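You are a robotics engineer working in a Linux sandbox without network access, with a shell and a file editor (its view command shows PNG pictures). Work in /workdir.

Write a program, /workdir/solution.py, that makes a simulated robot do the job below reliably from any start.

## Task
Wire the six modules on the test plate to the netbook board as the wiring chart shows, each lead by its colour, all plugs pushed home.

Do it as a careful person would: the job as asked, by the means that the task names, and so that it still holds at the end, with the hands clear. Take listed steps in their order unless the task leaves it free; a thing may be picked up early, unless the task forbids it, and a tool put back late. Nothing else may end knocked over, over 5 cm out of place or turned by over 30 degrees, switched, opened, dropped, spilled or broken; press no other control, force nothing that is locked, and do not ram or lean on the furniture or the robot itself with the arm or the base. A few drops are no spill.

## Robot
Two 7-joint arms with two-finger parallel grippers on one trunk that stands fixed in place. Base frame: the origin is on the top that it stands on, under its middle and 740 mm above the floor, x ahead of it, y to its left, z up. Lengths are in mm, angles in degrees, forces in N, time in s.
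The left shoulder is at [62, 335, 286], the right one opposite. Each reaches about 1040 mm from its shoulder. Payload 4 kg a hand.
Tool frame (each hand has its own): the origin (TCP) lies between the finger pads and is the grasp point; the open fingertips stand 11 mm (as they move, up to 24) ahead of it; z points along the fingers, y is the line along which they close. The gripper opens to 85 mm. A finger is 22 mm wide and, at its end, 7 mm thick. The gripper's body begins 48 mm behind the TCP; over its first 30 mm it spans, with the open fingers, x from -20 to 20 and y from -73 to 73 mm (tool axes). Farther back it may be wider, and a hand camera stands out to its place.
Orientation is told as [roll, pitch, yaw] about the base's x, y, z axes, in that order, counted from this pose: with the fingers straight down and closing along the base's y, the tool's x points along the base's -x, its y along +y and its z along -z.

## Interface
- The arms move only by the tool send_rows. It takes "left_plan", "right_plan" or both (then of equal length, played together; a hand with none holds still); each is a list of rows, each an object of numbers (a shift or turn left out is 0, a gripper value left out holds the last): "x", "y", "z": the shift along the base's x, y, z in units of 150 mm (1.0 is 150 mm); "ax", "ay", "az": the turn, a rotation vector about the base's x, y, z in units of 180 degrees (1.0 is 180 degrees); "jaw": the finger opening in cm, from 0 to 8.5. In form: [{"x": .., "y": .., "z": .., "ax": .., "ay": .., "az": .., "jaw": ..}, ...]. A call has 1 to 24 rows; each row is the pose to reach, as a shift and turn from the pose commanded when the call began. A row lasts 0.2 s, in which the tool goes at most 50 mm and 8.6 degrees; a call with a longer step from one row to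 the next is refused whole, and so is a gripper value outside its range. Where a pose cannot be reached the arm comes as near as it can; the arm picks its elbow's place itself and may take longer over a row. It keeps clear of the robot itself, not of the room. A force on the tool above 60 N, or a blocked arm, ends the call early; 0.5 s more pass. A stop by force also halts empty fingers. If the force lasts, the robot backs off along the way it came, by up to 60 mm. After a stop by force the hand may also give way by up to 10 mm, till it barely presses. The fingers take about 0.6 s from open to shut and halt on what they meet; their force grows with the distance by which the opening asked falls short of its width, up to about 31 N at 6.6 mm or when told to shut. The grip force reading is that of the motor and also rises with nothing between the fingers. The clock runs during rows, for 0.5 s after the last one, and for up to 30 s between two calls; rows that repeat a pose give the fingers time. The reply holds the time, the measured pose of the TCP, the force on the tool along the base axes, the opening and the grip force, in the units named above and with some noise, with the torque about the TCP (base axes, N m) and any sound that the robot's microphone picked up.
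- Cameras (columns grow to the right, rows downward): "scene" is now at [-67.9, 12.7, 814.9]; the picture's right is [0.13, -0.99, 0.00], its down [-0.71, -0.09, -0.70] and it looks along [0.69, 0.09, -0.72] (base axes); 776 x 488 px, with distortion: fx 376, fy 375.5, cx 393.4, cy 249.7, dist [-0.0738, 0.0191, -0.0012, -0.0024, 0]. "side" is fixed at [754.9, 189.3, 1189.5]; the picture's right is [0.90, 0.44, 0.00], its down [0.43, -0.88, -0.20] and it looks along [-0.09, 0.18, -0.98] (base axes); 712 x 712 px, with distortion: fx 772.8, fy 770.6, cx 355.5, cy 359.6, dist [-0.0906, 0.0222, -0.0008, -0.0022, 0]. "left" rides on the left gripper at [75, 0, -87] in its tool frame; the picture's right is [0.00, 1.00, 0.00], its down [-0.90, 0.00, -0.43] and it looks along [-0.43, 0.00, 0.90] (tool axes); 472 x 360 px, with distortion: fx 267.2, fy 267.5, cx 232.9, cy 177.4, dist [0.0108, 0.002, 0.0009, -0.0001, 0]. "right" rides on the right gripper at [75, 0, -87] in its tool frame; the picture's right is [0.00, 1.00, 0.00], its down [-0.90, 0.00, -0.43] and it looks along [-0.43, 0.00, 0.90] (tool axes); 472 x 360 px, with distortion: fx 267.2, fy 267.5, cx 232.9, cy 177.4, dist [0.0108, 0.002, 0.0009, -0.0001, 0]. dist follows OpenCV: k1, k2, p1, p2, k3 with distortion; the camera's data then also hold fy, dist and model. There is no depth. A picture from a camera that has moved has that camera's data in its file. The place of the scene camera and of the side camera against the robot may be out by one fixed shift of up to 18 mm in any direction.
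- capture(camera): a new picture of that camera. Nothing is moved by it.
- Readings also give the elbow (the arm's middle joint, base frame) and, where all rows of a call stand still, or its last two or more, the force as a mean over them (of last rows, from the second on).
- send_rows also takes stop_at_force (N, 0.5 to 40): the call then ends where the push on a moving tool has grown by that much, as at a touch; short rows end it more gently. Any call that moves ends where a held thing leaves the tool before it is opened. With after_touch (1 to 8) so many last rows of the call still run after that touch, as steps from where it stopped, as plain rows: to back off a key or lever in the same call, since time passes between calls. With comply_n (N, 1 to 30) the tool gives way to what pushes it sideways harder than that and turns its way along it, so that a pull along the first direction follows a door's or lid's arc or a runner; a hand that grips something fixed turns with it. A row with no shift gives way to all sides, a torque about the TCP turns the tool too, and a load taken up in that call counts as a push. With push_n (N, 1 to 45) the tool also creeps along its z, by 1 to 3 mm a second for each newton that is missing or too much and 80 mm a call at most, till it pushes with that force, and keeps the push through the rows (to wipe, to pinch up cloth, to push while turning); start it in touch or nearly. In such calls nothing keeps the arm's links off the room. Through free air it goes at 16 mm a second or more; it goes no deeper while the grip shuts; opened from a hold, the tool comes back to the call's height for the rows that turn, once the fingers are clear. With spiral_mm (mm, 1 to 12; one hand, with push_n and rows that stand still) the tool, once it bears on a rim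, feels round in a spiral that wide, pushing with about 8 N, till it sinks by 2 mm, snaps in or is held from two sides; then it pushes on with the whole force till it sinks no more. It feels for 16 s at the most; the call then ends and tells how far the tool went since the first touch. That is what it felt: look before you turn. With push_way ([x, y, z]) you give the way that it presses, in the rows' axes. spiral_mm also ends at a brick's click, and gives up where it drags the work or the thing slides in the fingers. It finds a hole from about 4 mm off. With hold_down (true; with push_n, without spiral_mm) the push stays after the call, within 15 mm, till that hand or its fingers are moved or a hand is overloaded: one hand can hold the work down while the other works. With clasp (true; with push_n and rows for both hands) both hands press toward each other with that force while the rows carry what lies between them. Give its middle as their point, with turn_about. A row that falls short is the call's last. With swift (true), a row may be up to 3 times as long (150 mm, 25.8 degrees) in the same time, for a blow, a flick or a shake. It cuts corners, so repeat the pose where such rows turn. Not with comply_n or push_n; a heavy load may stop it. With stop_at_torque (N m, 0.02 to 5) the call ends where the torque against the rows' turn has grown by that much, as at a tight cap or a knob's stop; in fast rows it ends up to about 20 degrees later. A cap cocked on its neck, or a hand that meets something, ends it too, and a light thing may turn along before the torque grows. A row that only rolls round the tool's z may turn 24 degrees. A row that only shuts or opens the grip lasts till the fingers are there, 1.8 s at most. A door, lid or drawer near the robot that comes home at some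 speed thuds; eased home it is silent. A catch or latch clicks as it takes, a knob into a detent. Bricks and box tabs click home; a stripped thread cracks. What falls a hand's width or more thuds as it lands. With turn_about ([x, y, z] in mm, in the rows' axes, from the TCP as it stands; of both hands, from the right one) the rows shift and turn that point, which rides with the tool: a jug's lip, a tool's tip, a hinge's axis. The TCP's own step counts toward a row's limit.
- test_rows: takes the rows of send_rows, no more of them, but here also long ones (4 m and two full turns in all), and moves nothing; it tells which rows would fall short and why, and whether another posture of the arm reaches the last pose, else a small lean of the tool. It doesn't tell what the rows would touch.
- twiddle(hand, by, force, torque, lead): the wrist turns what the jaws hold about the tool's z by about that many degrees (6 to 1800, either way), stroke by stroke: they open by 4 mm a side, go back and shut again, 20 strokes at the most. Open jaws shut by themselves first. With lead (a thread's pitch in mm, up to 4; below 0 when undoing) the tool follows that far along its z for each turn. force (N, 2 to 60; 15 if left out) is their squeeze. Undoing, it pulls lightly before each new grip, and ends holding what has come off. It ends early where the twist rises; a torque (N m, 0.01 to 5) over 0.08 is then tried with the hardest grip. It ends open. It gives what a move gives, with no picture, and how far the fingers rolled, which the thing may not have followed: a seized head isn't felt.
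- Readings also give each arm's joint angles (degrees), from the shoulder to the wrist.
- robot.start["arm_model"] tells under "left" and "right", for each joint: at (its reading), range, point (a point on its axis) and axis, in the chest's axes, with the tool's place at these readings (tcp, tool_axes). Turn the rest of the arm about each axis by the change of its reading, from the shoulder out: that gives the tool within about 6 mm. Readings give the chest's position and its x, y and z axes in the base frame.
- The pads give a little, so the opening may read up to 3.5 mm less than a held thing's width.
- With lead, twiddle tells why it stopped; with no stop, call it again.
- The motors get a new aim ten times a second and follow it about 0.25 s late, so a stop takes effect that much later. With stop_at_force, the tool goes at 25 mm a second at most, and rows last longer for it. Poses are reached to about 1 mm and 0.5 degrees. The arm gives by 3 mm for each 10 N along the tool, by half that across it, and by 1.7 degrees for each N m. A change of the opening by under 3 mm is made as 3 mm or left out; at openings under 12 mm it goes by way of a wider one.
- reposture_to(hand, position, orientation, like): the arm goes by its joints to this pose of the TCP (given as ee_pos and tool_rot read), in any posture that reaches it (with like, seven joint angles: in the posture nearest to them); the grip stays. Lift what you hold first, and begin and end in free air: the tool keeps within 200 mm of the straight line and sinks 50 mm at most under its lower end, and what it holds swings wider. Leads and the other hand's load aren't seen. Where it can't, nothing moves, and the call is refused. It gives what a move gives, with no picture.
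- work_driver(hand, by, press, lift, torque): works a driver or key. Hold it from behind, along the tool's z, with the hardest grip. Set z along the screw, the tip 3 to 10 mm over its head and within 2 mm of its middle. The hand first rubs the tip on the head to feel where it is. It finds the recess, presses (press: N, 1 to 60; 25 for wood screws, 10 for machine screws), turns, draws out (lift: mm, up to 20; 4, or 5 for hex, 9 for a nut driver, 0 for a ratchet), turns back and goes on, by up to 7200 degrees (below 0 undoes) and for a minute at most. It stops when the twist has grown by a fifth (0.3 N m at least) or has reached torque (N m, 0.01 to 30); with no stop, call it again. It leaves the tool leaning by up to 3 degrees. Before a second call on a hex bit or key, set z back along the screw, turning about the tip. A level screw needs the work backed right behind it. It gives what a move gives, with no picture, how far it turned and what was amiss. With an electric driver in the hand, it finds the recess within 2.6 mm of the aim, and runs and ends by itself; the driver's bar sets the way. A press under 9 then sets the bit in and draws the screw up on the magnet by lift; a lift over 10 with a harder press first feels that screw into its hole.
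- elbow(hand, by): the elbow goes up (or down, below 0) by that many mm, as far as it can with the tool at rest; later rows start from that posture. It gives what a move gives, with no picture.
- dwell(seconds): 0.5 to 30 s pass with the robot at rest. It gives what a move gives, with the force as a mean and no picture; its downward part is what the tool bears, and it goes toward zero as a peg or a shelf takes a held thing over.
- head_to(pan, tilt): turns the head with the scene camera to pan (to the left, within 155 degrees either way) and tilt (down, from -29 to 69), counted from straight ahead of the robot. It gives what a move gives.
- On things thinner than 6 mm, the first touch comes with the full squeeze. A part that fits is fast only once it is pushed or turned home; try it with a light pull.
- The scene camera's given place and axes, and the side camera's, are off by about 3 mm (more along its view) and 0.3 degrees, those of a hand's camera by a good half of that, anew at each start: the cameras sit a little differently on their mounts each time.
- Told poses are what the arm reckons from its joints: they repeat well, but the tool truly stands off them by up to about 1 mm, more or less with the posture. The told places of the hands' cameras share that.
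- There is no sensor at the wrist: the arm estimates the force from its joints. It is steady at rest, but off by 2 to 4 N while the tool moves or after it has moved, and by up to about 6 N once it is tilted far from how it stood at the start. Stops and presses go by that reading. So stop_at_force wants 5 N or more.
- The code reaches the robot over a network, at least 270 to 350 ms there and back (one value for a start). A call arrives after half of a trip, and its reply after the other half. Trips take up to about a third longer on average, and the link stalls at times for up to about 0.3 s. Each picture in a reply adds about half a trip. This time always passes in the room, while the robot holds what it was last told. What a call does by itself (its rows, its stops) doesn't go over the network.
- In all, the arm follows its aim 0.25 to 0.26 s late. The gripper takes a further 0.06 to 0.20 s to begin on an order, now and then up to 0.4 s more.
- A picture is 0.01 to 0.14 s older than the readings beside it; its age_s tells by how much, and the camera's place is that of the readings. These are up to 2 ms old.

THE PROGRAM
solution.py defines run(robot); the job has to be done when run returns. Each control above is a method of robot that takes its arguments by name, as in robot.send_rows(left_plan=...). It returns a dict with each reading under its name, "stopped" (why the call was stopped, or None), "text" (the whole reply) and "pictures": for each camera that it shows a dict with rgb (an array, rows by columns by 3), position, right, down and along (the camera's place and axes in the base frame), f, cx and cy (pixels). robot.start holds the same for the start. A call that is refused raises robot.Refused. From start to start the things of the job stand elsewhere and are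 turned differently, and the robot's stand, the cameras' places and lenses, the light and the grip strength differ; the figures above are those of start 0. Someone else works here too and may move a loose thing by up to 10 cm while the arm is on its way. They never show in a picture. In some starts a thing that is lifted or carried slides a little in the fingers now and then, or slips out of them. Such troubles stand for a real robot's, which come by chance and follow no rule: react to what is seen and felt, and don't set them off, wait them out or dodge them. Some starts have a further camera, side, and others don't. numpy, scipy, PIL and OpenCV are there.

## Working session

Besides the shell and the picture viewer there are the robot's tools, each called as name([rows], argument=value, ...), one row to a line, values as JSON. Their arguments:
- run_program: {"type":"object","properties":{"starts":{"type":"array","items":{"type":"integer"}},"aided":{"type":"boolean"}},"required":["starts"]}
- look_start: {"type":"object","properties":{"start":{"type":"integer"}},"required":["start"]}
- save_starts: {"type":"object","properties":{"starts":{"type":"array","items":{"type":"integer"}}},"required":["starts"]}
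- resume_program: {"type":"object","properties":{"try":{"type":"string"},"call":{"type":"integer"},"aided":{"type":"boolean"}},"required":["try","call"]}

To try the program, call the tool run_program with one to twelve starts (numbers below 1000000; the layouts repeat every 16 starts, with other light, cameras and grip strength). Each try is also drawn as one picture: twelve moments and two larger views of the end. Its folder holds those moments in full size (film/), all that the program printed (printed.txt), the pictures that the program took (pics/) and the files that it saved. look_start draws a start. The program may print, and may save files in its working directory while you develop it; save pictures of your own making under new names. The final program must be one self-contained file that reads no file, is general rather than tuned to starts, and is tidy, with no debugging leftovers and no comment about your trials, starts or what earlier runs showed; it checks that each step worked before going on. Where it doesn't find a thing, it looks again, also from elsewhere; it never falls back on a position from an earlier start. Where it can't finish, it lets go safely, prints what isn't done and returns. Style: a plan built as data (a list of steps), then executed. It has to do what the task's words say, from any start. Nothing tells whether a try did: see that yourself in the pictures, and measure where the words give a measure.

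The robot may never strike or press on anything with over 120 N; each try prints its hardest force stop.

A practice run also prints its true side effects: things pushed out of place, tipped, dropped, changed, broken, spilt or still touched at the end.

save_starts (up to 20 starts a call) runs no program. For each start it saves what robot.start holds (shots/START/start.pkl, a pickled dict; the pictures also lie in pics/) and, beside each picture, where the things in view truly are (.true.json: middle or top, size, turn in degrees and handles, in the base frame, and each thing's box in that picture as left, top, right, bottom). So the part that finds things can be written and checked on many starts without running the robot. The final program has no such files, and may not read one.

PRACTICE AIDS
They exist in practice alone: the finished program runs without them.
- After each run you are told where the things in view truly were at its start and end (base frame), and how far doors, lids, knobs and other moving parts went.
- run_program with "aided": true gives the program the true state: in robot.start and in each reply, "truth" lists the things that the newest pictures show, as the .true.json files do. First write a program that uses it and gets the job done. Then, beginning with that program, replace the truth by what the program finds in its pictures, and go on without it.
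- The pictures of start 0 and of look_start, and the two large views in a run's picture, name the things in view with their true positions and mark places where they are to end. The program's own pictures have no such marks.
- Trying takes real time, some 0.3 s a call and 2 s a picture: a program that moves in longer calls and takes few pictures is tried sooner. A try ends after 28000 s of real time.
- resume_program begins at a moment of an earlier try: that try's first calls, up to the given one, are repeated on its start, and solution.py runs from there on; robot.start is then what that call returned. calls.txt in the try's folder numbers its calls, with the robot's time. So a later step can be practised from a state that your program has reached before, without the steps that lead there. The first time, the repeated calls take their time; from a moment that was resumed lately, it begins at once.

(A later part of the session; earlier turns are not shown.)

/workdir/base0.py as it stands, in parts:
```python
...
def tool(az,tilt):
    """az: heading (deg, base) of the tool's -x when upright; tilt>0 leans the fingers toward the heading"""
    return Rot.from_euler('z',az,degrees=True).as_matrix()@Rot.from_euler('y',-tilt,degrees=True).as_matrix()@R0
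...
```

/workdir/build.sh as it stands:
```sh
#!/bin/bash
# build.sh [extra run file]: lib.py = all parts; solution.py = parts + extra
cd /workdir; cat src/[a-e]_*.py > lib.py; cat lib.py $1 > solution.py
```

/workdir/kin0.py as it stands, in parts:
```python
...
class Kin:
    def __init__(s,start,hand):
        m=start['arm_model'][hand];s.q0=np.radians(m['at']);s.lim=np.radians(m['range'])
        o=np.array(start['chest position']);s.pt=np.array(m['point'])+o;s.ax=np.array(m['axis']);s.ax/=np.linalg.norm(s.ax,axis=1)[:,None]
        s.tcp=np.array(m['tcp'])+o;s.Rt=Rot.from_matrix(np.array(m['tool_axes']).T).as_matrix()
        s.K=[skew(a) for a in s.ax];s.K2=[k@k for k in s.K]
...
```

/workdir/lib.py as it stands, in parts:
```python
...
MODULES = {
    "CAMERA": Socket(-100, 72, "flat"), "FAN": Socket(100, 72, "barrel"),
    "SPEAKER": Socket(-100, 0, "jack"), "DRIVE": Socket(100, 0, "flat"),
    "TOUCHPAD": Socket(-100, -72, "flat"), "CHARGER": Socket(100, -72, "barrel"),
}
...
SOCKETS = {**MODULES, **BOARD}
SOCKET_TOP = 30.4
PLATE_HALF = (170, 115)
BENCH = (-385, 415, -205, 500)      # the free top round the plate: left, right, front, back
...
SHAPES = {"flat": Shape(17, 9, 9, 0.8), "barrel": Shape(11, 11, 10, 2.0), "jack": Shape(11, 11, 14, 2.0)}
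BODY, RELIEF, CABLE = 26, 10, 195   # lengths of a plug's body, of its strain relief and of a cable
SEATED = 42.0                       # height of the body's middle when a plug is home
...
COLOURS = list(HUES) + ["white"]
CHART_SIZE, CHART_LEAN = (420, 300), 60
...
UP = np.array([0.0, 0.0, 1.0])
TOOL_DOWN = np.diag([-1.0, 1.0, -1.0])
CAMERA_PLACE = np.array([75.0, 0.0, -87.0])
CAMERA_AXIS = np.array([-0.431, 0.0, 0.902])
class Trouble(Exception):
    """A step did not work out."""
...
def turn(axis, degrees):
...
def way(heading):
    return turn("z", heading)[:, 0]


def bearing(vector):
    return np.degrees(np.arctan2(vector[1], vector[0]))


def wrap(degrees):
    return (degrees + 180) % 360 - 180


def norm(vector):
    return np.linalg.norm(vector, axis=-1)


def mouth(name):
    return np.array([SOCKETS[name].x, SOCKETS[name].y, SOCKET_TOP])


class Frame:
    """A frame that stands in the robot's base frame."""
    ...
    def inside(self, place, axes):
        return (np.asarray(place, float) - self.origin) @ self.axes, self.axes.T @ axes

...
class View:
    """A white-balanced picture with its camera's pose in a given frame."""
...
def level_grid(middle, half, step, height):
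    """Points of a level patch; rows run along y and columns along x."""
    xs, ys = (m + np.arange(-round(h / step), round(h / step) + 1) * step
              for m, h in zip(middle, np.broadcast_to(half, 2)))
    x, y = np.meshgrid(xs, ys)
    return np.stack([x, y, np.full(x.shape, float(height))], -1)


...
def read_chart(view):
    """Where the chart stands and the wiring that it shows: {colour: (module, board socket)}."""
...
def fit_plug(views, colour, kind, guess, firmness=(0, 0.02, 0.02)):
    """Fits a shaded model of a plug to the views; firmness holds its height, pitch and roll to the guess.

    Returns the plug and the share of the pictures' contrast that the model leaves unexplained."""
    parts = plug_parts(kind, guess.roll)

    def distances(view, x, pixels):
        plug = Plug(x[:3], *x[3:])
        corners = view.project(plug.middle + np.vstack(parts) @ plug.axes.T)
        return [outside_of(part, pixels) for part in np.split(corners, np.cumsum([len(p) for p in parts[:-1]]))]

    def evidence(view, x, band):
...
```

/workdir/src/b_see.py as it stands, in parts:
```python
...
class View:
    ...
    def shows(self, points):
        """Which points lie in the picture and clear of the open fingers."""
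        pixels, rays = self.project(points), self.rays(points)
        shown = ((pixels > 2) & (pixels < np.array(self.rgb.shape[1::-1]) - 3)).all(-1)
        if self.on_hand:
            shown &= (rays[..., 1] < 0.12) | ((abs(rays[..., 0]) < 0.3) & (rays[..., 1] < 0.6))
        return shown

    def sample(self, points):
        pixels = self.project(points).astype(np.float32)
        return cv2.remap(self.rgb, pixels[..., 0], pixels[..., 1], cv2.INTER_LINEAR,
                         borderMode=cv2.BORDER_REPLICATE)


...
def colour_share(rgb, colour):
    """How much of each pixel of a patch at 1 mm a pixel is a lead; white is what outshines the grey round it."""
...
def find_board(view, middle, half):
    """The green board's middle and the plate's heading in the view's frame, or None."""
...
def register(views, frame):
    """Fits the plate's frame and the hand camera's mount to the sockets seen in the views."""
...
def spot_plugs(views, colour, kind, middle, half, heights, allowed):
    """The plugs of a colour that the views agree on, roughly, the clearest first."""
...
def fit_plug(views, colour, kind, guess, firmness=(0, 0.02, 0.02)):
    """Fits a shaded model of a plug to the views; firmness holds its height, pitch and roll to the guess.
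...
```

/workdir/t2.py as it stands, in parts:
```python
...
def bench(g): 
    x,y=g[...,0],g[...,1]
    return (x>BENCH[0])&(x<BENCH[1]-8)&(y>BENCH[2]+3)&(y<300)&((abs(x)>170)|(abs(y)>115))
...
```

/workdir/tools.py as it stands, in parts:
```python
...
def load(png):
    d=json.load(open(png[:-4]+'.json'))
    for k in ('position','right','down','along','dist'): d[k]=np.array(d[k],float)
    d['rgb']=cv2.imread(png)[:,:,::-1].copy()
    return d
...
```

View /workdir/v/a.png

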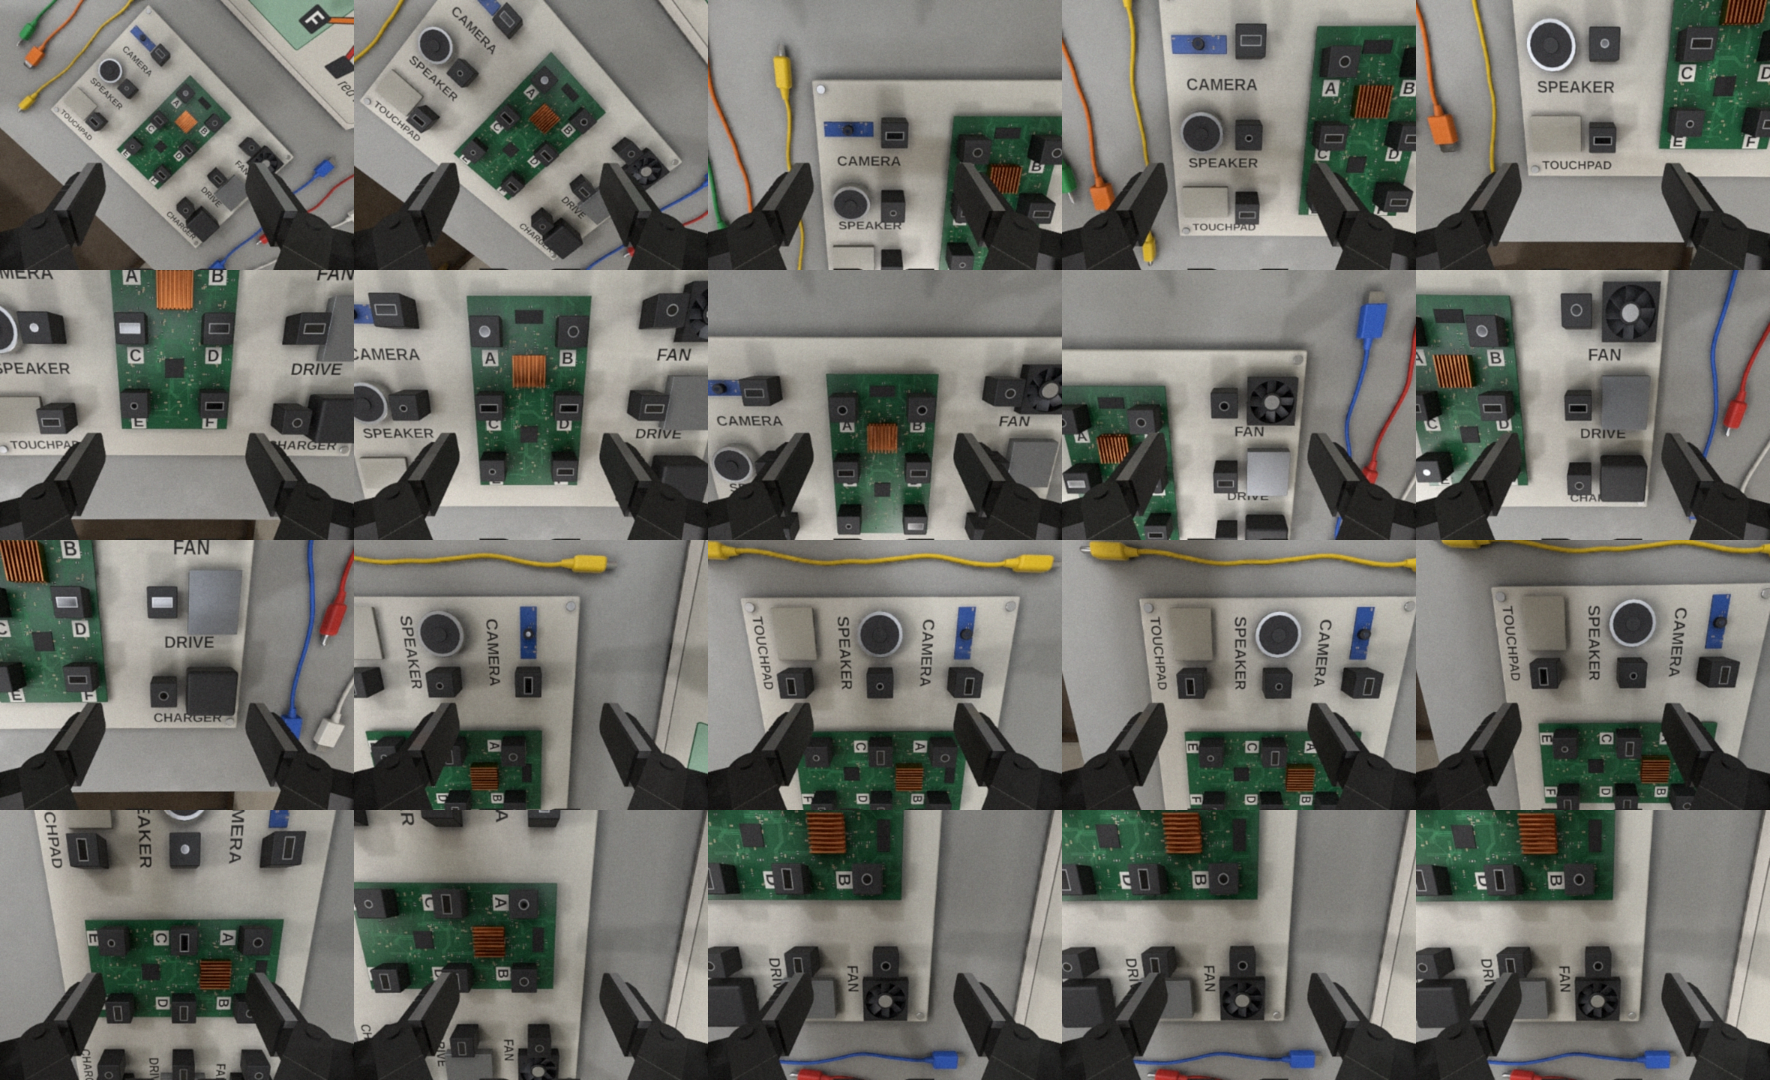

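```bash
cd /workdir; cat > src/c_arm.py <<'E'


# ---------------------------------------------------------------- the arm

class Pose(namedtuple("Pose", "place heading lean")):
    """A pose of the tool. Its camera is on the side opposite the heading; lean tips the fingers to the heading."""

    @property
    def axes(self):
        return turn("z", self.heading) @ turn("y", -self.lean) @ TOOL_DOWN

    @classmethod
    def putting(cls, point, place, heading, lean):
        """The pose that has a point of the tool at a place."""
        return cls(place - cls(None, heading, lean).axes @ point, heading, lean)

    @classmethod
    def viewing(cls, target, distance, heading, lean, rise=0):
        """The pose whose camera sees the target so many degrees above the picture's middle."""
        return cls.putting(CAMERA_PLACE + distance * turn("y", rise) @ CAMERA_AXIS, target, heading, lean)

    def at(self, point):
        return self.place + point @ self.axes.T

    def shifted(self, shift):
        return self._replace(place=self.place + shift)


def between(poses, step, turn_step):
    """The poses along a path after its first, no farther apart than the steps."""
    for a, b in zip(poses, poses[1:]):
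        swing = np.hypot(b.heading - a.heading, b.lean - a.lean)
        count = int(np.ceil(max(norm(b.place - a.place) / step, swing / turn_step, 1e-6)))
        for share in np.arange(1, count + 1) / count:
            yield Pose(*(x + (y - x) * share for x, y in zip(a, b)))


class Arm:
    """The left arm, commanded and read in the plate's frame."""

    def __init__(self, robot):
        self.robot, self.mount, self.jaw = robot, np.zeros(6), 85
        model = robot.start["arm_model"]["left"]
        joints = np.array(model["point"]) + robot.start["chest position"]
        self.base_shoulder = joints[1]
        self.links = norm(joints[3] - joints[1]), norm(joints[5] - joints[3])
        self.wrist = norm(np.subtract(model["tcp"], model["point"][5]))
        self.reply = robot.start
        self.aim = self.told()
        self.use_frame(Frame())

    def told(self):
        angles = Rotation.from_euler("xyz", self.reply["left_tool_rot"], degrees=True)
        return np.array(self.reply["left_ee_pos"], float), angles.as_matrix() @ TOOL_DOWN

    def use_frame(self, frame):
        self.frame = frame
        self.shoulder = frame.inside(self.base_shoulder, np.eye(3))[0]
        self.pose = self.as_pose(*self.aim)

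    def as_pose(self, place, axes):
        place, axes = self.frame.inside(place, axes)
        heading = bearing(axes[:, 1]) - 90
        lean = np.degrees(np.arctan2(axes[:, 2] @ way(heading), -axes[2, 2]))
        return self.unwound(Pose(place, heading, lean))

    def unwound(self, pose):
        """The pose with its heading counted as the last joint must turn: never past camera-to-shoulder."""
        stop = bearing(pose.place - self.shoulder)
        return pose._replace(heading=stop + (pose.heading - stop) % 360)

    def posture(self, pose):
        """The wrist and the raised elbow for a pose, and the margin in mm by which it is in reach."""
        upper, fore = self.links
        fingers = pose.axes[:, 2]
        wrist = pose.place - self.wrist * fingers
        span = norm(wrist - self.shoulder)
        out = (wrist - self.shoulder) / span
        along = np.clip((upper ** 2 - fore ** 2 + span ** 2) / (2 * span), -upper, upper)
        up = UP - out * out[2]
        elbow = self.shoulder + along * out + np.sqrt(upper ** 2 - along ** 2) * up / norm(up)
        bend = np.degrees(np.arccos(np.clip((wrist - elbow) @ fingers / norm(wrist - elbow), -1, 1)))
        twist = pose.heading - bearing(pose.place - self.shoulder)
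        margin = min(upper + fore - 12 - span, span - 262, 4 * (113 - bend), 4 * (min(twist, 360 - twist) - 12))
        return wrist, elbow, margin

    @property
    def actual(self):
        return self.as_pose(*self.told())

    @property
    def force(self):
        return np.array(self.reply["left_wrist_force"]) @ self.frame.axes

    @property
    def gap(self):
        return self.reply["left_finger_gap"]

    def heard(self, sound):
        return any(line.startswith("heard") and sound in line for line in self.reply["text"].splitlines())

    def in_base(self, pose):
        moved = self.frame.moved(pose.place, pose.axes)
        return moved.origin, moved.axes

    def rows(self, poses):
        rows = []
        for place, axes in map(self.in_base, poses):
            swing = Rotation.from_matrix(axes @ self.aim[1].T).as_rotvec(degrees=True)
            values = [*(place - self.aim[0]) / 150, *swing / 180, self.jaw / 10]
            rows.append(dict(zip(("x", "y", "z", "ax", "ay", "az", "jaw"), map(float, values))))
        return rows

    def can_follow(self, poses):
        """Whether the robot itself finds a path in reach."""
        for coarseness in (1, 1.5, 2.5, 4):
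            path = list(between([self.pose, *poses], 80 * coarseness, 25 * coarseness))
            if len(path) <= 24:
                return "short" not in self.robot.test_rows(left_plan=self.rows(path))["text"]
        return False

    def go(self, *poses, speed=200, jaw=None, rest=1, slack=10):
        """Moves through the poses at so many mm a second, and waits so many rows at the last."""
        self.jaw = self.jaw if jaw is None else jaw
        path = list(between([self.pose, *(poses or [self.pose])], speed / 5, min(speed / 22, 8)))
        path += path[-1:] * rest
        for part in np.array_split(np.arange(len(path)), -(-len(path) // 24)):
            self.reply = self.robot.send_rows(left_plan=self.rows([path[index] for index in part]))
            self.pose = path[part[-1]]
            self.aim = self.in_base(self.pose)
            place, axes = self.told()
            askew = np.degrees(Rotation.from_matrix(axes @ self.aim[1].T).magnitude())
            fell_short = "out of reach" in self.reply["text"]
            if self.reply["stopped"] or fell_short or norm(place - self.aim[0]) > slack or askew > 5:
                self.aim = self.told()
                self.pose = self.actual
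                raise Trouble(self.reply["stopped"] or "the arm fell short")

    def settle(self, pose, point):
        """Goes to a pose close by and trims it till a point of the tool is in its place."""
        self.go(pose, speed=60, rest=2)
        for _ in range(3):
            error = pose.at(point) - self.placed(point)
            if norm(error) < 0.35:
                break
            self.go(self.pose.shifted(error), speed=60, rest=2)

    def placed(self, point):
        """Where a point of the tool is, by the readings."""
        place, axes = self.frame.inside(*self.told())
        return place + axes @ point

    def look(self):
        return View(self.robot.capture(camera="left")["pictures"]["left"], self.frame, self.mount)


def finger_end(jaw):
    """How far the fingertips stand ahead of the TCP; they swing back as they open."""
    return np.sqrt(57 ** 2 - (jaw / 2 - 6) ** 2) - 33


def hand_boxes(jaw):
    """The hand as rounded boxes in the tool's frame, mirrored in y: x, y and z ranges and a radius."""
    side, end = jaw / 2, finger_end(jaw)
    return np.array([
        (-11, 11, side, side + 7, end - 38, end, 0),                    # pad
        (-7, 7, side + 7, side + 14, end - 38, end - 4, 0),             # finger
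        (-10, 10, side + 4, side + 26, -40, end - 42, 4),               # finger joint
        (-14, 14, 0, 56 + side / 4, -88, -50, 6),                       # knuckles
        (-12, 12, 0, 14, -150, -118, 26),                               # gripper body
        (0, 0, 0, 0, -320, -190, 48),                                   # wrist
        (30, 62, 0, 35, -172, -138, 12),                                # wrist housing
        (35, 68, 0, 4, -122, -108, 3),                                  # camera stalk
        (75, 87, 0, 1, -106, -94, 13),                                  # camera
    ], float)


def clearance(pose, jaw, balls):
    """The least distance between the hand and some balls (rows of x, y, z and radius)."""
    local = (balls[:, :3] - pose.place) @ pose.axes
    near = (abs(local[:, :2]) < 150).all(1) & (local[:, 2] < 80)
    if not near.any():
        return 50.0
    local, boxes = local[near], hand_boxes(jaw)[:, None]
    local[:, 1] = abs(local[:, 1])
    beyond = np.maximum(boxes[..., 0:6:2] - local, local - boxes[..., 1:6:2])
    distance = norm(np.maximum(beyond, 0)) + np.minimum(beyond.max(-1), 0) - boxes[..., 6] - balls[near, 3]
    return min(distance.min(), 50.0)


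# ---------------------------------------------------------------- the room

def balls_at(points, radius):
    points = np.reshape(points, (-1, 3))
    return np.column_stack([points, np.full(len(points), radius)])


def arch(a, b):
    """The rough course of a cable between two seated plugs."""
    a, b = (mouth(name) * [1, 1, 0] + UP * (SEATED + BODY / 2 + RELIEF) for name in (a, b))
    angle = np.linspace(0, np.pi, 21)[:, None]
    rise = (CABLE - norm(b - a)) * 0.7
    return a + (b - a) * (1 - np.cos(angle)) / 2 + UP * rise * np.sin(angle) ** 0.8


class Room:
    """What the hand has to keep clear of."""

    def __init__(self):
        self.chart, self.wiring, self.seated = None, {}, set()
        self.lying = {}
        fixed = [balls_at(level_grid(mouth(name), 7, 7, SOCKET_TOP - 4), 4) for name in SOCKETS]
        for module in MODULES.values():
            top = 41 if module.x > 0 else 28
            fixed.append(balls_at(level_grid((1.35 * module.x, module.y), 18, 9, top - 5), 5))
        plate = level_grid((0, 0), np.subtract(PLATE_HALF, 3), 4, 5)
        fixed += [balls_at(edge, 3.5) for edge in (plate[0], plate[-1], plate[:, 0], plate[:, -1])]
        fixed.append(balls_at(level_grid((BENCH[0] - 150, 0), (144, 140), 12, 32), 8))
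        self.fixed = np.vstack(fixed)

    def chart_gap(self, points):
        """How far points are from the chart and its stand."""
        if self.chart is None:
            return np.full(len(points), np.inf)
        x, y, z = ((points - [*self.chart[:2], 0]) @ turn("z", self.chart[2])).T
        lean = np.radians(CHART_LEAN)
        beyond = np.array([abs(x) - CHART_SIZE[0] / 2, z * np.cos(lean) - y * np.sin(lean),
                           z - CHART_SIZE[1] * np.sin(lean), y - CHART_SIZE[1] * np.cos(lean) - 30]).T
        return norm(np.maximum(beyond, 0)) + np.minimum(beyond.max(1), 0)

    def hard(self, but=None):
        plugs = [balls_at([mouth(name) + UP * height], radius) for name in self.seated - {but}
                 for height, radius in ((8, 8), (17, 8), (26, 4), (33, 3))]
        return np.vstack([self.fixed, *plugs])

    def cables(self):
        arches = [balls_at(arch(*pair), 2) for pair in self.wiring.values() if self.seated >= set(pair)]
        return np.vstack([np.zeros((0, 4)), *arches])

    def loose(self, but=None):
        return np.vstack([np.zeros((0, 4))] + [balls for colour, balls in self.lying.items() if colour != but])

    def free(self, points):
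        """Which points are over the bare bench."""
        x, y = points[..., 0], points[..., 1]
        on_bench = (x > BENCH[0]) & (x < BENCH[1] - 6) & (y > BENCH[2]) & (y < BENCH[3])
        off_plate = (abs(x) > PLATE_HALF[0]) | (abs(y) > PLATE_HALF[1])
        return on_bench & off_plate & (self.chart_gap(points.reshape(-1, 3)).reshape(x.shape) > 3)

    def room_for(self, arm, pose, jaw):
        """The arm's margin to the chart and the walls."""
        wrist, elbow, _ = arm.posture(pose)
        boxes = hand_boxes(jaw)
        corners = np.array([(*corner, box[6]) for box in boxes for side in (1, -1)
                            for corner in product(box[0:2], [side * box[3]], box[4:6])])
        limbs = np.vstack([np.linspace(pose.at(-190 * UP), wrist, 4), np.linspace(wrist, elbow, 6)])
        balls = np.vstack([np.column_stack([pose.at(corners[:, :3]), corners[:, 3]]), balls_at(limbs, 50)])
        gaps = np.min([self.chart_gap(balls[:, :3]), BENCH[1] + 12 - balls[:, 0], BENCH[3] + 12 - balls[:, 1]], 0)
        return (gaps - balls[:, 3]).min()
E
./build.sh; cat > /tmp/a.py <<'E'
import sys; sys.path.insert(0,'.')
from lib import *
import pickle,tools,time
class R: start=pickle.load(open('shots/1/start.pkl','rb'))
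A=Arm(R);A.use_frame(Frame((624.5,394.1,0),turn('z',45)));print(A.pose,A.shoulder,A.links,A.wrist,A.posture(A.pose))
room=Room();print(len(room.fixed))
for s in (16,21,24,31):
    pass
p=tools.load('shots/1/pics/000_side.png');t=time.time()
print(read_chart(View(p,A.frame,on_hand=False)),time.time()-t)
for s in range(16):
    p=tools.load(f'shots/{s}/pics/000_side.png')
    try: c,w=read_chart(View(p,A.frame,on_hand=False));print(s,c,''.join(b for a,b in w.values()))
    except Trouble as e: print(s,e)
room.chart=(-18,200,0);t=time.time()
for i in range(100): room.room_for(A,A.pose,30)
print(time.time()-t);t=time.time()
for i in range(100): clearance(Pose(np.array([0,0,60.]),270,40),30,room.hard())
print(time.time()-t)
E
python3 /tmp/a.py
```

```text
Pose(place=array([ 19.30401513, 300.16682861, 285.2       ]), heading=np.float64(315.0), lean=np.float64(0.0)) [-443.21453045  359.63450891  285.9       ] (np.float64(420.8082104712311), np.float64(314.43037385087337)) 309.50016155084637 (array([ 19.30401513, 300.16682861, 594.70016155]), array([-282.41960178,  338.96052405,  674.22605793]), np.float64(102.69388095727118))
1167
(array([-16.5 , 204.5 ,   1.25]), {'red': ('CHARGER', 'B'), 'orange': ('DRIVE', 'F'), 'yellow': ('FAN', 'A'), 'green': ('SPEAKER', 'E'), 'blue': ('TOUCHPAD', 'C'), 'white': ('CAMERA', 'D')}) 6.378126621246338
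0 [ 74.  252.5   4. ] BFAECD
1 [-16.5  204.5    1.25] BFAECD
2 the chart is not legible
3 [-88.5  260.    -7.75] BFAECD
4 the chart is not legible
5 [-10.  217.5  -5.5] BFAECD
6 [-75.   223.     8.25] BFAECD
7 [ 31.5  245.     9.75] BFAECD
8 the chart is not legible
9 [ 77.  244.    2.5] BFAECD
10 [-66.5 187.   -1. ] BFAECD
11 the chart is not legible
12 [110.5  251.    14.75] BFAECD
13 the chart is not legible
14 the chart is not seen
15 [-46.5 235.    4.5] BFAECD
0.0424962043762207
0.04840588569641113
```

```bash
cd /workdir; cat > src/d_job.py <<'E'


# ---------------------------------------------------------------- the work

Grip = namedtuple("Grip", "pose jaw slant middle width")    # middle: the plug's, in the tool's frame
FINGER_LOW = 1.2                                            # how far the fingers stay off the bench


def plug_axis(slant):
    """A held plug's axis in the tool's frame; it slants from the fingers toward the camera."""
    return turn("y", slant) @ UP


def grip_for(plug, kind, slant, skew, jaw):
    """The grip that has the fingers' lower corners beside a plug, turned off its line by skew."""
    across = SHAPES[kind].thick if abs(plug.roll) > 45 else SHAPES[kind].wide
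    square = Pose(None, plug.heading + 180, slant + plug.pitch - 90)
    corner = plug.middle + (9.5 - 22 * np.sin(np.radians(slant))) * plug.axes[:, 0]
    corner[2] = max(FINGER_LOW, corner[2] - 6)
    square = Pose.putting([-11, 0, 24], corner, *square[1:])
    middle = (plug.middle - square.place) @ square.axes
    return Grip(Pose.putting(middle, plug.middle, square.heading + skew, square.lean), jaw, slant, middle, across)


class Job:
    def __init__(self, robot):
        self.robot, self.arm, self.room = robot, Arm(robot), Room()

    def kind(self, colour):
        return SOCKETS[self.room.wiring[colour][0]].kind

    # -- moving

    def passable(self, poses, jaw, spare=8):
        """Whether a path is in reach and no nearer to anything than the spare, or than its ends are."""
        balls = np.vstack([self.room.hard(), self.room.cables()])

        def margins(pose):
            return np.array([self.arm.posture(pose)[2] + spare, self.room.room_for(self.arm, pose, jaw),
                             clearance(pose, jaw, balls)])

        least = np.minimum(np.minimum(margins(poses[0]), margins(poses[-1])) - 1, spare)
        return all((margins(pose) >= least).all() for pose in between(poses, 20, 10))

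    def route(self, target, jaw, floor):
        """A clear path to a pose, crossing no lower than floor."""
        start, target = self.arm.pose, self.arm.unwound(target)

        def raised(pose, height):
            return pose.shifted(UP * max(height - pose.place[2], 0))

        paths = [[target]] if norm(target.place - start.place) < 120 or floor < min(start.place[2], target.place[2]) else []
        for height in (floor, floor + 60):
            first, last = raised(start, height), raised(target, height)
            paths.append([first, last, target])
            for hub in ((first.place + last.place) / 2, (-60, 0, height), (-180, 0, height)):
                hub = np.array(hub, float)
                paths.append([first, first._replace(place=hub), last._replace(place=hub), last, target])
                upright = [pose._replace(place=hub, lean=-15) for pose in (first, last)]
                paths.append([first, first._replace(place=hub), *upright, last._replace(place=hub), last, target])
        for path in paths:
            if self.passable([start, *path], jaw) and self.arm.can_follow(path):
                return path
        raise Trouble("no clear way")

    def travel(self, target, jaw=None, floor=170, speed=200):
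        self.arm.go(*self.route(target, self.arm.jaw if jaw is None else jaw, floor), jaw=jaw, speed=speed)

    def view_from(self, pose):
        self.travel(pose, jaw=85)
        return self.arm.look()

    # -- finding things

    def find_plate(self):
        arm = self.arm
        scene = View(self.robot.start["pictures"]["scene"], arm.frame, on_hand=False)
        place, heading = find_board(scene, (550, 0), (550, 900))
        arm.use_frame(Frame(place, turn("z", heading)))
        arm.go(arm.pose.shifted(UP * max(320 - arm.pose.place[2], 0)))
        arm.go(arm.unwound(Pose(np.array([-30, 20, 320]), 270, -10)))
        place, heading = find_board(arm.look(), (0, 0), 250)
        arm.use_frame(arm.frame.moved(place, turn("z", heading)))

    def read_chart(self):
        view = self.view_from(Pose(np.array([-60, 85, 275]), 270, -60))
        self.room.chart, self.room.wiring = read_chart(view)

    def calibrate(self):
        middle = UP * SOCKET_TOP
        views = [self.view_from(Pose.viewing(middle + [x, 0, 0], 235, heading, lean, 12))
                 for x, heading, lean in ((-50, 270, -15), (50, 270, 5), (0, 270, 30), (0, 180, -15), (0, 90, -45), (-50, 90, -10))]
        frame, self.arm.mount = register(views, self.arm.frame)
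        self.arm.use_frame(frame)

    def note_leads(self, view, middle, half):
        """Notes where leads lie on the bare bench."""
        grid = level_grid(middle, half, 1, 3)
        rgb, seen = view.sample(grid), view.shows(grid) & self.room.free(grid)
        for colour in COLOURS:
            there = ((colour_share(rgb, colour) > 0.6) & seen).astype(np.uint8)
            _, labels, stats, _ = cv2.connectedComponentsWithStats(there)
            there &= (stats[:, cv2.CC_STAT_AREA] > 120)[labels]
            depth = cv2.distanceTransform(there, cv2.DIST_L2, 3)
            ridge = (depth > 0) & (depth >= cv2.dilate(depth, np.ones((3, 3))))
            radius = np.where(depth[ridge] > 4.5, depth[ridge] - 0.7, 1.8)
            balls = np.column_stack([grid[ridge][:, :2], np.minimum(radius, 4), radius])[::2]
            old = self.room.lying.get(colour, np.zeros((0, 4)))
            unseen = ~(view.shows(old[:, :3]) & (abs(old[:, :2] - middle[:2]) < half).all(1))
            self.room.lying[colour] = np.vstack([old[unseen], balls])

    def survey(self, side, colour):
        """Looks over the bench on one side of the plate; gives the plugs of a colour that lie there."""
        middle = np.array([285 * side, 45, 0])
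        view = self.view_from(Pose.viewing(middle, 350, 180, -20 if side > 0 else -10, 15))
        self.note_leads(view, middle, (135, 250))
        return spot_plugs([view], colour, self.kind(colour), middle, (135, 250), [5], self.room.free)

    def look_near(self, place, colour):
        view = self.view_from(Pose.viewing(place, 290, bearing(place - self.arm.shoulder) + 180, -25, 10))
        self.note_leads(view, place, 130)
        return spot_plugs([view], colour, self.kind(colour), place, 130, [5], lambda grid: 1)

    def measure(self, plug, colour, grip):
        """A plug's pose from two close views, or None if it is not there."""
        kind = self.kind(colour)
        middle = Pose.viewing(plug.middle, 200, grip.pose.heading, grip.pose.lean, -2)
        views = [self.view_from(middle.shifted(side * way(plug.heading + 90))) for side in (35, -35)]
        self.note_leads(views[1], plug.middle, 60)
        found = spot_plugs(views, colour, kind, plug.middle, 50, (4, 8, 13, 19, 26), lambda grid: 1)
        if not found:
            return None
        guess = min(found, key=lambda other: norm(other.middle - plug.middle))
        fits = [fit_plug(views, colour, kind, guess._replace(roll=roll)) for roll in ((0, 90) if kind == "flat" else (0,))]
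        plug, misfit = min(fits, key=lambda fit: fit[1])
        print("   fit", colour, plug.middle.round(1), np.round(plug[1:], 1), round(misfit, 3))
        rest = (SHAPES[kind].wide if abs(plug.roll) > 45 else SHAPES[kind].thick) / 2
        if abs(plug.middle[2] - rest) < 1.2 and abs(plug.pitch) < 4:
            plug = plug._replace(middle=plug.middle * [1, 1, 0] + UP * rest, pitch=0)
        return plug

    # -- picking a plug up

    def grips(self, plug, colour, slant):
        """The grips that suit a plug, each with its cost, the best first."""
        kind, options = self.kind(colour), []
        hard, cables, loose = self.room.hard(), self.room.cables(), self.room.loose(but=colour)
        for skew, play in product((0, 8, -8, 15, -15, 22, -22, 30, -30), (14, 8)):
            grip = grip_for(plug, kind, slant, skew, 0)
            grip = grip._replace(pose=self.arm.unwound(grip.pose), jaw=grip.width + play + abs(skew) / 2.5)
            reach = min(self.arm.posture(grip.pose.shifted(UP * height))[2] for height in (0, 60))
            gap = min(clearance(grip.pose, grip.jaw, hard), self.room.room_for(self.arm, grip.pose, grip.jaw) - 8)
            if reach < 5 or gap < 1:
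                continue
            crowding = sum(max(1 - clearance(grip.pose, jaw, loose), 0) for jaw in (grip.jaw, grip.width))
            cost = (abs(skew) / 8 + (play < 10) + 2 * crowding + max(20 - reach, 0) / 10 + max(5 - gap, 0) / 2
                    + max(-clearance(grip.pose, grip.jaw, cables), 0) / 8)
            options.append((cost, grip))
        return sorted(options, key=lambda option: option[0])

    def pick(self, plugs, colour, slant):
        options = [(cost, grip, plug) for plug in plugs for cost, grip in self.grips(plug, colour, slant)]
        if not options:
            raise Trouble("no plug can be gripped")
        _, grip, plug = min(options, key=lambda option: option[0])
        plug = self.measure(plug, colour, grip)
        options = self.grips(plug, colour, slant) if plug else []
        if not options:
            raise Trouble("the plug cannot be gripped")
        cost, grip = options[0]
        print("   grip", round(cost, 1), "skew", round(wrap(grip.pose.heading - plug.heading - 180)), "jaw", grip.jaw)
        self.travel(grip.pose.shifted(UP * 30), jaw=grip.jaw, floor=0, speed=120)
        self.arm.go(grip.pose.shifted(UP * 4), speed=70)
        self.arm.settle(grip.pose, grip.middle)
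        self.arm.go(jaw=0, rest=4)
        if abs(self.arm.gap - grip.width) > 2:
            raise Trouble("the plug is not in the fingers")
        return grip, plug

    # -- putting a plug in

    def holding(self, grip, colour, tip, heading):
        """The pose that has the held plug upright with its tip at a place."""
        point = grip.middle + plug_axis(grip.slant) * (BODY / 2 + SHAPES[self.kind(colour)].tip)
        return self.arm.unwound(Pose.putting(point, tip, heading, grip.slant)), point

    def insert(self, grip, colour, name, heading):
        arm = self.arm
        depth = SOCKET_TOP - SEATED + BODY / 2 + SHAPES[self.kind(colour)].tip
        pose, tip = self.holding(grip, colour, mouth(name) + UP * 3, heading)
        arm.settle(pose, tip)
        self.note("hover")
        start, idle = arm.pose, arm.force
        for push in np.arange(7, 40, 2.5):
            arm.go(start.shifted(-UP * push), speed=25, rest=1, slack=30)
            sunk, load = SOCKET_TOP - arm.placed(tip)[2], arm.force - idle
            print("   push", push, "sunk", round(sunk, 1), "of", round(depth, 1), load.round(1), (arm.placed(tip) - mouth(name))[:2].round(1), arm.heard("snap"))
            if arm.heard("snap") or load[2] > 30 or (load[2] > 11 and sunk < 2.5):
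                break
        home = arm.heard("snap")
        arm.go(arm.actual, speed=40, slack=30)
        return home

    def let_go(self, grip):
        arm = self.arm
        arm.go(jaw=grip.width + 14, rest=3)
        arm.go(arm.pose.shifted(-60 * arm.pose.axes[:, 2]), speed=70)
E
cat > dev.py <<'E'


# ---------------- dev hooks
import pickle
_go=Arm.go
def go(self,*a,**k):
    try: _go(self,*a,**k)
    finally:
        r=self.reply;p=self.actual;el=self.frame.inside(r['left_elbow'],np.eye(3))[0]
        ex=[l for l in r['text'].split('\n') if not l.startswith(('left_','right_','clock','chest','head ','left joints','right joints'))]
        print(f"t={r['clock']} {p.place.round(1)} h{p.heading:.0f} l{p.lean:.0f} e{(p.place-self.pose.place).round(1)} f{self.force.round(0)} g{self.gap} q567{np.round(r['left_joint angles'][4:]).astype(int)} ez{el[2]:.0f}/{self.posture(p)[1][2]:.0f}",r['stopped'] or '',*ex)
Arm.go=go
def note(self,tag,col=None,cams=('left',)):
    for cam in cams:
        try: d=self.robot.capture(camera=cam)
        except self.robot.Refused: continue
        print('  NOTE',tag,cam,d.get('taken'))
        for t in d.get('truth',[]) if col else []:
            if t['name']==col+' plug':
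                print('   TRUTH',self.arm.frame.inside(t['centre'],np.eye(3))[0].round(1),'yaw',t['yaw']-45,'tilt',t['tilt'],t['foot_top_z'])
Job.note=note
def setup(robot):
    J=Job(robot);J.find_plate();J.read_chart();print(J.room.chart,J.room.wiring);J.calibrate()
    print('FRAME',J.arm.frame.origin.round(2),Rotation.from_matrix(J.arm.frame.axes).as_euler('xyz',degrees=True).round(2),J.arm.mount.round(2))
    return J
E
cat > e1.py <<'E'
def lead(J,col,side,s1,az1,th1,trail,layaz,s2,az2,th2):
    arm=J.arm;print('=====',col)
    plugs=J.survey(side,col);print([(p.middle.round(),round(p.heading)) for p in plugs])
    g,p=J.pick(plugs,col,th1);J.note('picked',col,('left','side'))
    arm.go(arm.pose.shifted(UP*60-way(p.heading)*20),speed=100)
    arm.go(arm.pose.shifted(UP*200-way(p.heading)*90),speed=150)
    S=mouth(s1);d=way(trail)
    pose=lambda r,z,az:J.holding(g,col,S*[1,1,0]+d*r+UP*z,az)[0]
    J.travel(pose(100,200,layaz),floor=290);J.note('hang',col,('left','side'))
    arm.go(pose(100,115,layaz),speed=80,rest=3);J.note('low',col,('side',))
    arm.go(pose(60,85,layaz),speed=60);J.note('lay',col,('side',))
    arm.go(pose(0,55,az1),speed=60);J.note('over',col,('side',))
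    ok=J.insert(g,col,s1,az1)
    if not ok: J.note('fail',col,('left','side'));raise Trouble('no snap')
    J.let_go(g);J.room.seated.add(s1);J.note('in',col,('side',))
    plugs=J.look_near(S*[1,1,0]+d*150,col);print([(p.middle.round(),round(p.heading),p.roll) for p in plugs])
    plugs=[p for p in plugs if J.room.free(p.middle[None])[0]]
    g,p=J.pick(plugs,col,th2);J.note('picked',col,('left','side'))
    arm.go(arm.pose.shifted(UP*50-way(p.heading)*15),speed=80)
    end=J.holding(g,col,mouth(s2)+UP*60,az2)[0]
    mid=Pose((arm.pose.place+end.place)/2*[1,1,0]+UP*140,arm.pose.heading,-10)
    arm.go(mid,speed=120);J.note('mid',col,('side',))
    arm.go(mid._replace(heading=end.heading),speed=150);J.note('turned',col,('side',))
    arm.go(end,speed=100);J.note('end',col,('side',))
    ok=J.insert(g,col,s2,az2)
    if not ok: J.note('fail',col,('left','side'));raise Trouble('no snap')
    J.let_go(g);J.room.seated.add(s2)
    J.view_from(Pose.viewing(UP*60,300,180,10,10));J.note('done',col,('side',))
def run(robot):
    J=setup(robot)
    lead(J,'orange',-1,'DRIVE',270,32,255,262,'F',270,40)
    lead(J,'blue',1,'C',270,32,270,270,'TOUCHPAD',270,40)
    lead(J,'white',1,'CAMERA',270,30,160,160,'D',270,42)
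E
cat dev.py e1.py > /tmp/run.py; ./build.sh /tmp/run.py; python3 -c "import solution"
```

```text
(no output)
```

run_program(starts=[1], aided=true)

```text
start 1: the program crashed; ended at 33 s after 20 calls; force stops 0; side effects: none; picture: runs/011_start1/film.png
truly, at the start (base frame, mm): white lead middle [830.0, 602.0, 2.0]; white plug middle [899.0, 490.0, 5.0], turned 32.0 degrees; white plug middle [760.0, 714.0, 5.0], turned 32.0 degrees; green lead middle [368.0, 246.0, 2.0]; green plug middle [470.0, 159.0, 6.0], turned 50.0 degrees; green plug middle [265.0, 332.0, 6.0], turned 50.0 degrees; blue lead middle [774.0, 559.0, 2.0]; blue plug middle [868.0, 467.0, 5.0], turned 46.0 degrees; blue plug middle [680.0, 650.0, 5.0], turned 46.0 degrees; yellow lead middle [489.0, 249.0, 2.0]; yellow plug middle [578.0, 152.0, 6.0], turned 43.0 degrees; yellow plug middle [399.0, 346.0, 6.0], turned 43.0 degrees; orange lead middle [406.0, 256.0, 2.0]; orange plug middle [505.0, 169.0, 5.0], turned 49.0 degrees; orange plug middle [306.0, 342.0, 5.0], turned 49.0 degrees; red lead middle [730.0, 660.0, 2.0]
truly, at the end (base frame, mm): white lead middle [830.0, 602.0, 2.0]; white plug middle [899.0, 490.0, 5.0], turned 32.0 degrees; white plug middle [760.0, 714.0, 5.0], turned 32.0 degrees; green lead middle [368.0, 246.0, 2.0]; green plug middle [470.0, 159.0, 6.0], turned 50.0 degrees; green plug middle [265.0, 332.0, 6.0], turned 50.0 degrees; blue lead middle [774.0, 559.0, 2.0]; blue plug middle [868.0, 467.0, 5.0], turned 46.0 degrees; blue plug middle [680.0, 650.0, 5.0], turned 46.0 degrees; yellow lead middle [489.0, 249.0, 2.0]; yellow plug middle [578.0, 152.0, 6.0], turned 43.0 degrees; yellow plug middle [399.0,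 346.0, 6.0], turned 43.0 degrees; orange lead middle [406.0, 256.0, 2.0]; orange plug middle [505.0, 169.0, 5.0], turned 49.0 degrees; orange plug middle [306.0, 342.0, 5.0], turned 49.0 degrees; red lead middle [730.0, 660.0, 2.0]
  1. ] {'red': ('CHARGER', 'B'), 'orange': ('DRIVE', 'F'), 'yellow': ('FAN', 'A'), 'green': ('SPEAKER', 'E'), 'blue': ('TOUCHPAD', 'C'), 'white': ('CAMERA', 'D')}
t=18.9 [-50.2 -56.4 161.6] h270 l-15 e[-0.2 -0.5 -0.2] f[ 0. -0.  1.] g85.2 q567[  -4   85 -134] ez548/548 
t=21.3 [ 49.8  -6.9 173.3] h270 l5 e[-0.2  0.7  0.3] f[ 1.  0. -1.] g85.2 q567[ -13   69 -117] ez582/582 
t=23.9 [  0.6  53.9 163.2] h270 l30 e[0.6 0.5 0.3] f[ 2. -1. -2.] g85.2 q567[-37  45 -82] ez637/637 
t=28.2 [-56.6  -0.  161.7] h180 l-15 e[-0.6 -0.  -0.1] f[ 0.  1. -0.] g85.2 q567[ 18  45 -61] ez647/646 
t=32.8 [-17.7  67.  170.4] h115 l-36 e[0. 0. 0.] f[2. 1. 0.] g85.2 q567[29 13 16] ez627/668 stopped in row 11 (left hand): the arm was blocked (upper arm on something outside); the commanded pose is now the measured one the left upper arm leant on something, up to 73 N hardest press of base, trunk or arm so far: 55 N stops so far: 1 stopped in row 11 (left hand): the arm was blocked (upper arm on something outside); the commanded pose is now the measured one
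Traceback (most recent call last):
  File "solution.py", line 941, in run
    J=setup(robot)
  File "solution.py", line 909, in setup
    J=Job(robot);J.find_plate();J.read_chart();print(J.room.chart,J.room.wiring);J.calibrate()
                                                                                 ~~~~~~~~~~~^^
  File "solution.py", line 770, in calibrate
    views = [self.view_from(Pose.viewing(middle + [x, 0, 0], 235, heading, lean, 12))
             ~~~~~~~~~~~~~~^^^^^^^^^^^^^^^^^^^^^^^^^^^^^^^^^^^^^^^^^^^^^^^^^^^^^^^^^^
  File "solution.py", line 749, in view_from
    self.travel(pose, jaw=85)
    ~~~~~~~~~~~^^^^^^^^^^^^^^
  File "solution.py", line 746, in travel
    self.arm.go(*self.route(target, self.arm.jaw if jaw is None else jaw, floor), jaw=jaw, speed=speed)
    ~~~~~~~~~~~^^^^^^^^^^^^^^^^^^^^^^^^^^^^^^^^^^^^^^^^^^^^^^^^^^^^^^^^^^^^^^^^^^^^^^^^^^^^^^^^^^^^^^^^
  File "solution.py", line 893, in go
    try: _go(self,*a,**k)
         ~~~^^^^^^^^^^^^^
  File "solution.py", line 557, in go
    raise Trouble(self.reply["stopped"] or "the arm fell short")
<run_path>.Trouble: stopped in row 11 (left hand): the arm was blocked (upper arm on something outside); the commanded pose is now the measured one
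```

View /workdir/runs/011_start1/film.png

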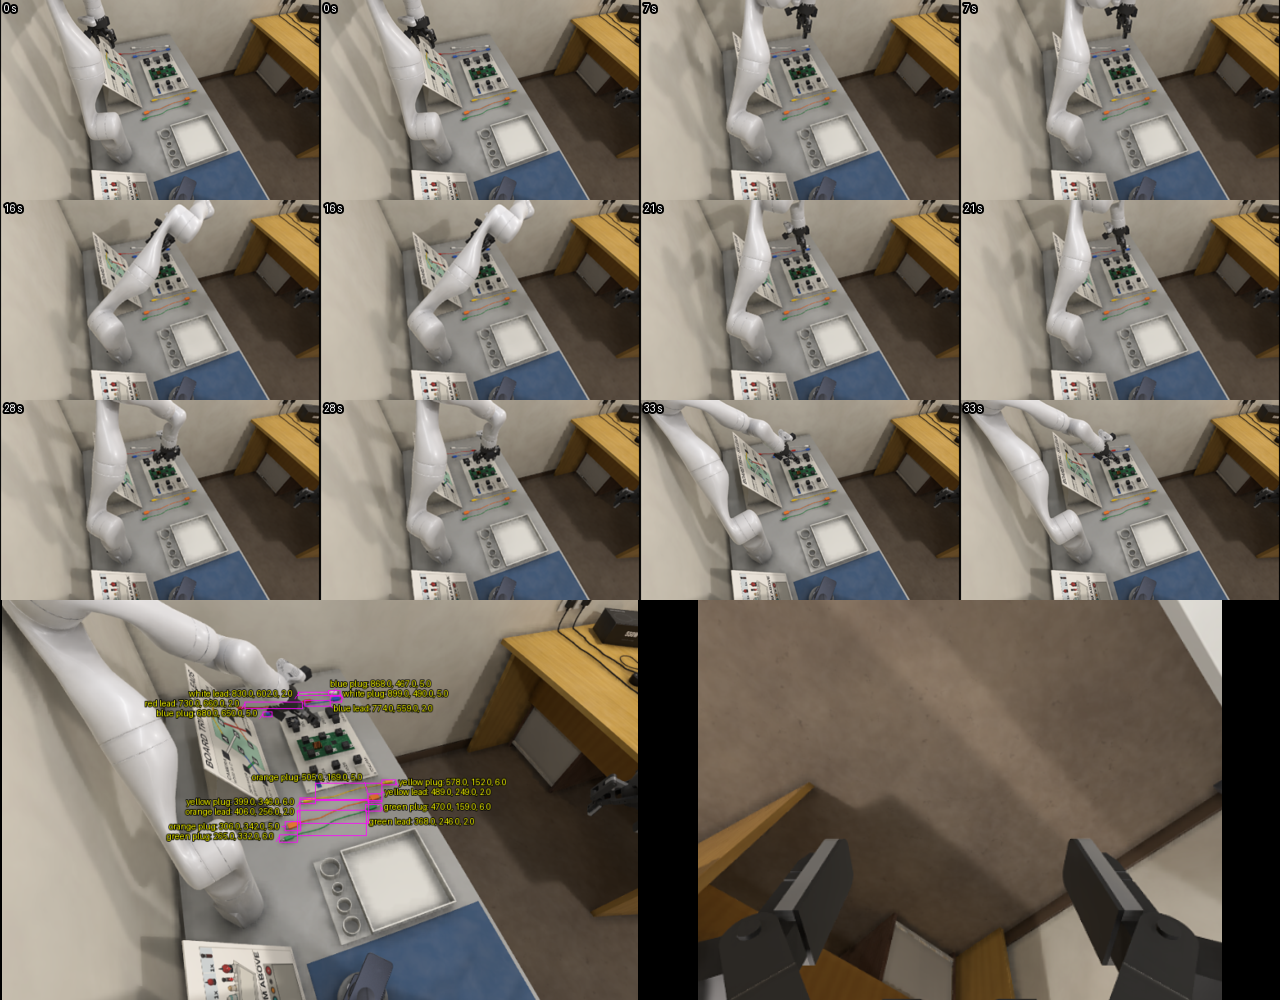

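```bash
cd /workdir; cut -c1-200 runs/011_start1/printed.txt | head -12; cut -c1-260 runs/011_start1/calls.txt | tail -6
```

```text
t=4.0 [ 11.4 306.2 319.9] h315 l0 e[ 0.1  0.7 -0.1] f[ 1. -1. -1.] g85.2 q567[  -4   82 -138] ez676/677 
t=6.8 [-30.2  20.2 320.1] h270 l-10 e[-0.2  0.2  0.1] f[-0.  1.  0.] g85.2 q567[   8   99 -132] ez614/612 
t=10.4 [-60.   85.2 274.7] h270 l-60 e[-0.   0.2 -0.3] f[-3. -0.  2.] g85.2 q567[  21  117 -126] ez501/508 
[-13.5 207.    1. ] {'red': ('CHARGER', 'B'), 'orange': ('DRIVE', 'F'), 'yellow': ('FAN', 'A'), 'green': ('SPEAKER', 'E'), 'blue': ('TOUCHPAD', 'C'), 'white': ('CAMERA', 'D')}
t=18.9 [-50.2 -56.4 161.6] h270 l-15 e[-0.2 -0.5 -0.2] f[ 0. -0.  1.] g85.2 q567[  -4   85 -134] ez548/548 
t=21.3 [ 49.8  -6.9 173.3] h270 l5 e[-0.2  0.7  0.3] f[ 1.  0. -1.] g85.2 q567[ -13   69 -117] ez582/582 
t=23.9 [  0.6  53.9 163.2] h270 l30 e[0.6 0.5 0.3] f[ 2. -1. -2.] g85.2 q567[-37  45 -82] ez637/637 
t=28.2 [-56.6  -0.  161.7] h180 l-15 e[-0.6 -0.  -0.1] f[ 0.  1. -0.] g85.2 q567[ 18  45 -61] ez647/646 
t=32.8 [-17.7  67.  170.4] h115 l-36 e[0. 0. 0.] f[2. 1. 0.] g85.2 q567[29 13 16] ez627/668 stopped in row 11 (left hand): the arm was blocked (upper arm on something outside); the commanded pose is n
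Traceback (most recent call last):
15 24.1 s capture
16 24.6 s test_rows
17 28.2 s send_rows
18 28.5 s capture
19 29.0 s test_rows
20 32.8 s send_rows
```

```bash
cd /workdir
cat > e2.py <<'E'
def run(robot):
    J=Job(robot);arm=J.arm;J.find_plate();log=[]
    def sw():
        r=arm.reply;el=arm.frame.inside(r['left_elbow'],np.eye(3))[0];w,e,_=arm.posture(arm.actual)
        o=(w-arm.shoulder)/norm(w-arm.shoulder);a=e-arm.shoulder;b=el-arm.shoulder;a=a-o*(a@o);b=b-o*(b@o)
        s=np.degrees(np.arctan2(np.cross(b,a)@o,a@b))
        log.append((r['clock'],r['left_joint angles'],arm.aim));print('      swivel',round(s,1),'ey',el[1].round(),r['left_joint angles']);return s,el[1]
    a=Pose(np.array([-56,0,200.]),180,-15);b=Pose(np.array([0,90,200.]),90,-45)
    def part(k): return Pose(*(x+(y-x)*k for x,y in zip(a,b)))
    arm.go(a);sw();arm.go(rest=10);sw()
    for k in (.15,.3,.45,.6):
        arm.go(part(k),rest=0);sw()
    arm.go(rest=1);sw();arm.go(rest=10);sw();arm.go(rest=20);sw()
    r=robot.elbow(hand='left',by=100);arm.reply=r;print(r['clock'],[l for l in r['text'].split('\n') if not l.startswith(('left_','right_'))]);sw()
    arm.go(rest=10);sw()
    for k in np.arange(.7,1.01,.1):
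        arm.go(part(k),speed=50,rest=0)
        if sw()[1]>410: arm.reply=robot.elbow(hand='left',by=100);sw()
    arm.go(rest=20);sw()
    arm.reply=robot.elbow(hand='left',by=100);sw()
    arm.go(a);sw();arm.go(rest=20);sw()
    arm.go(part(.55),speed=60);sw()
    pickle.dump(log,open('log.pkl','wb'))
E
cat dev.py e2.py > /tmp/run.py; ./build.sh /tmp/run.py
```

```text
(no output)
```

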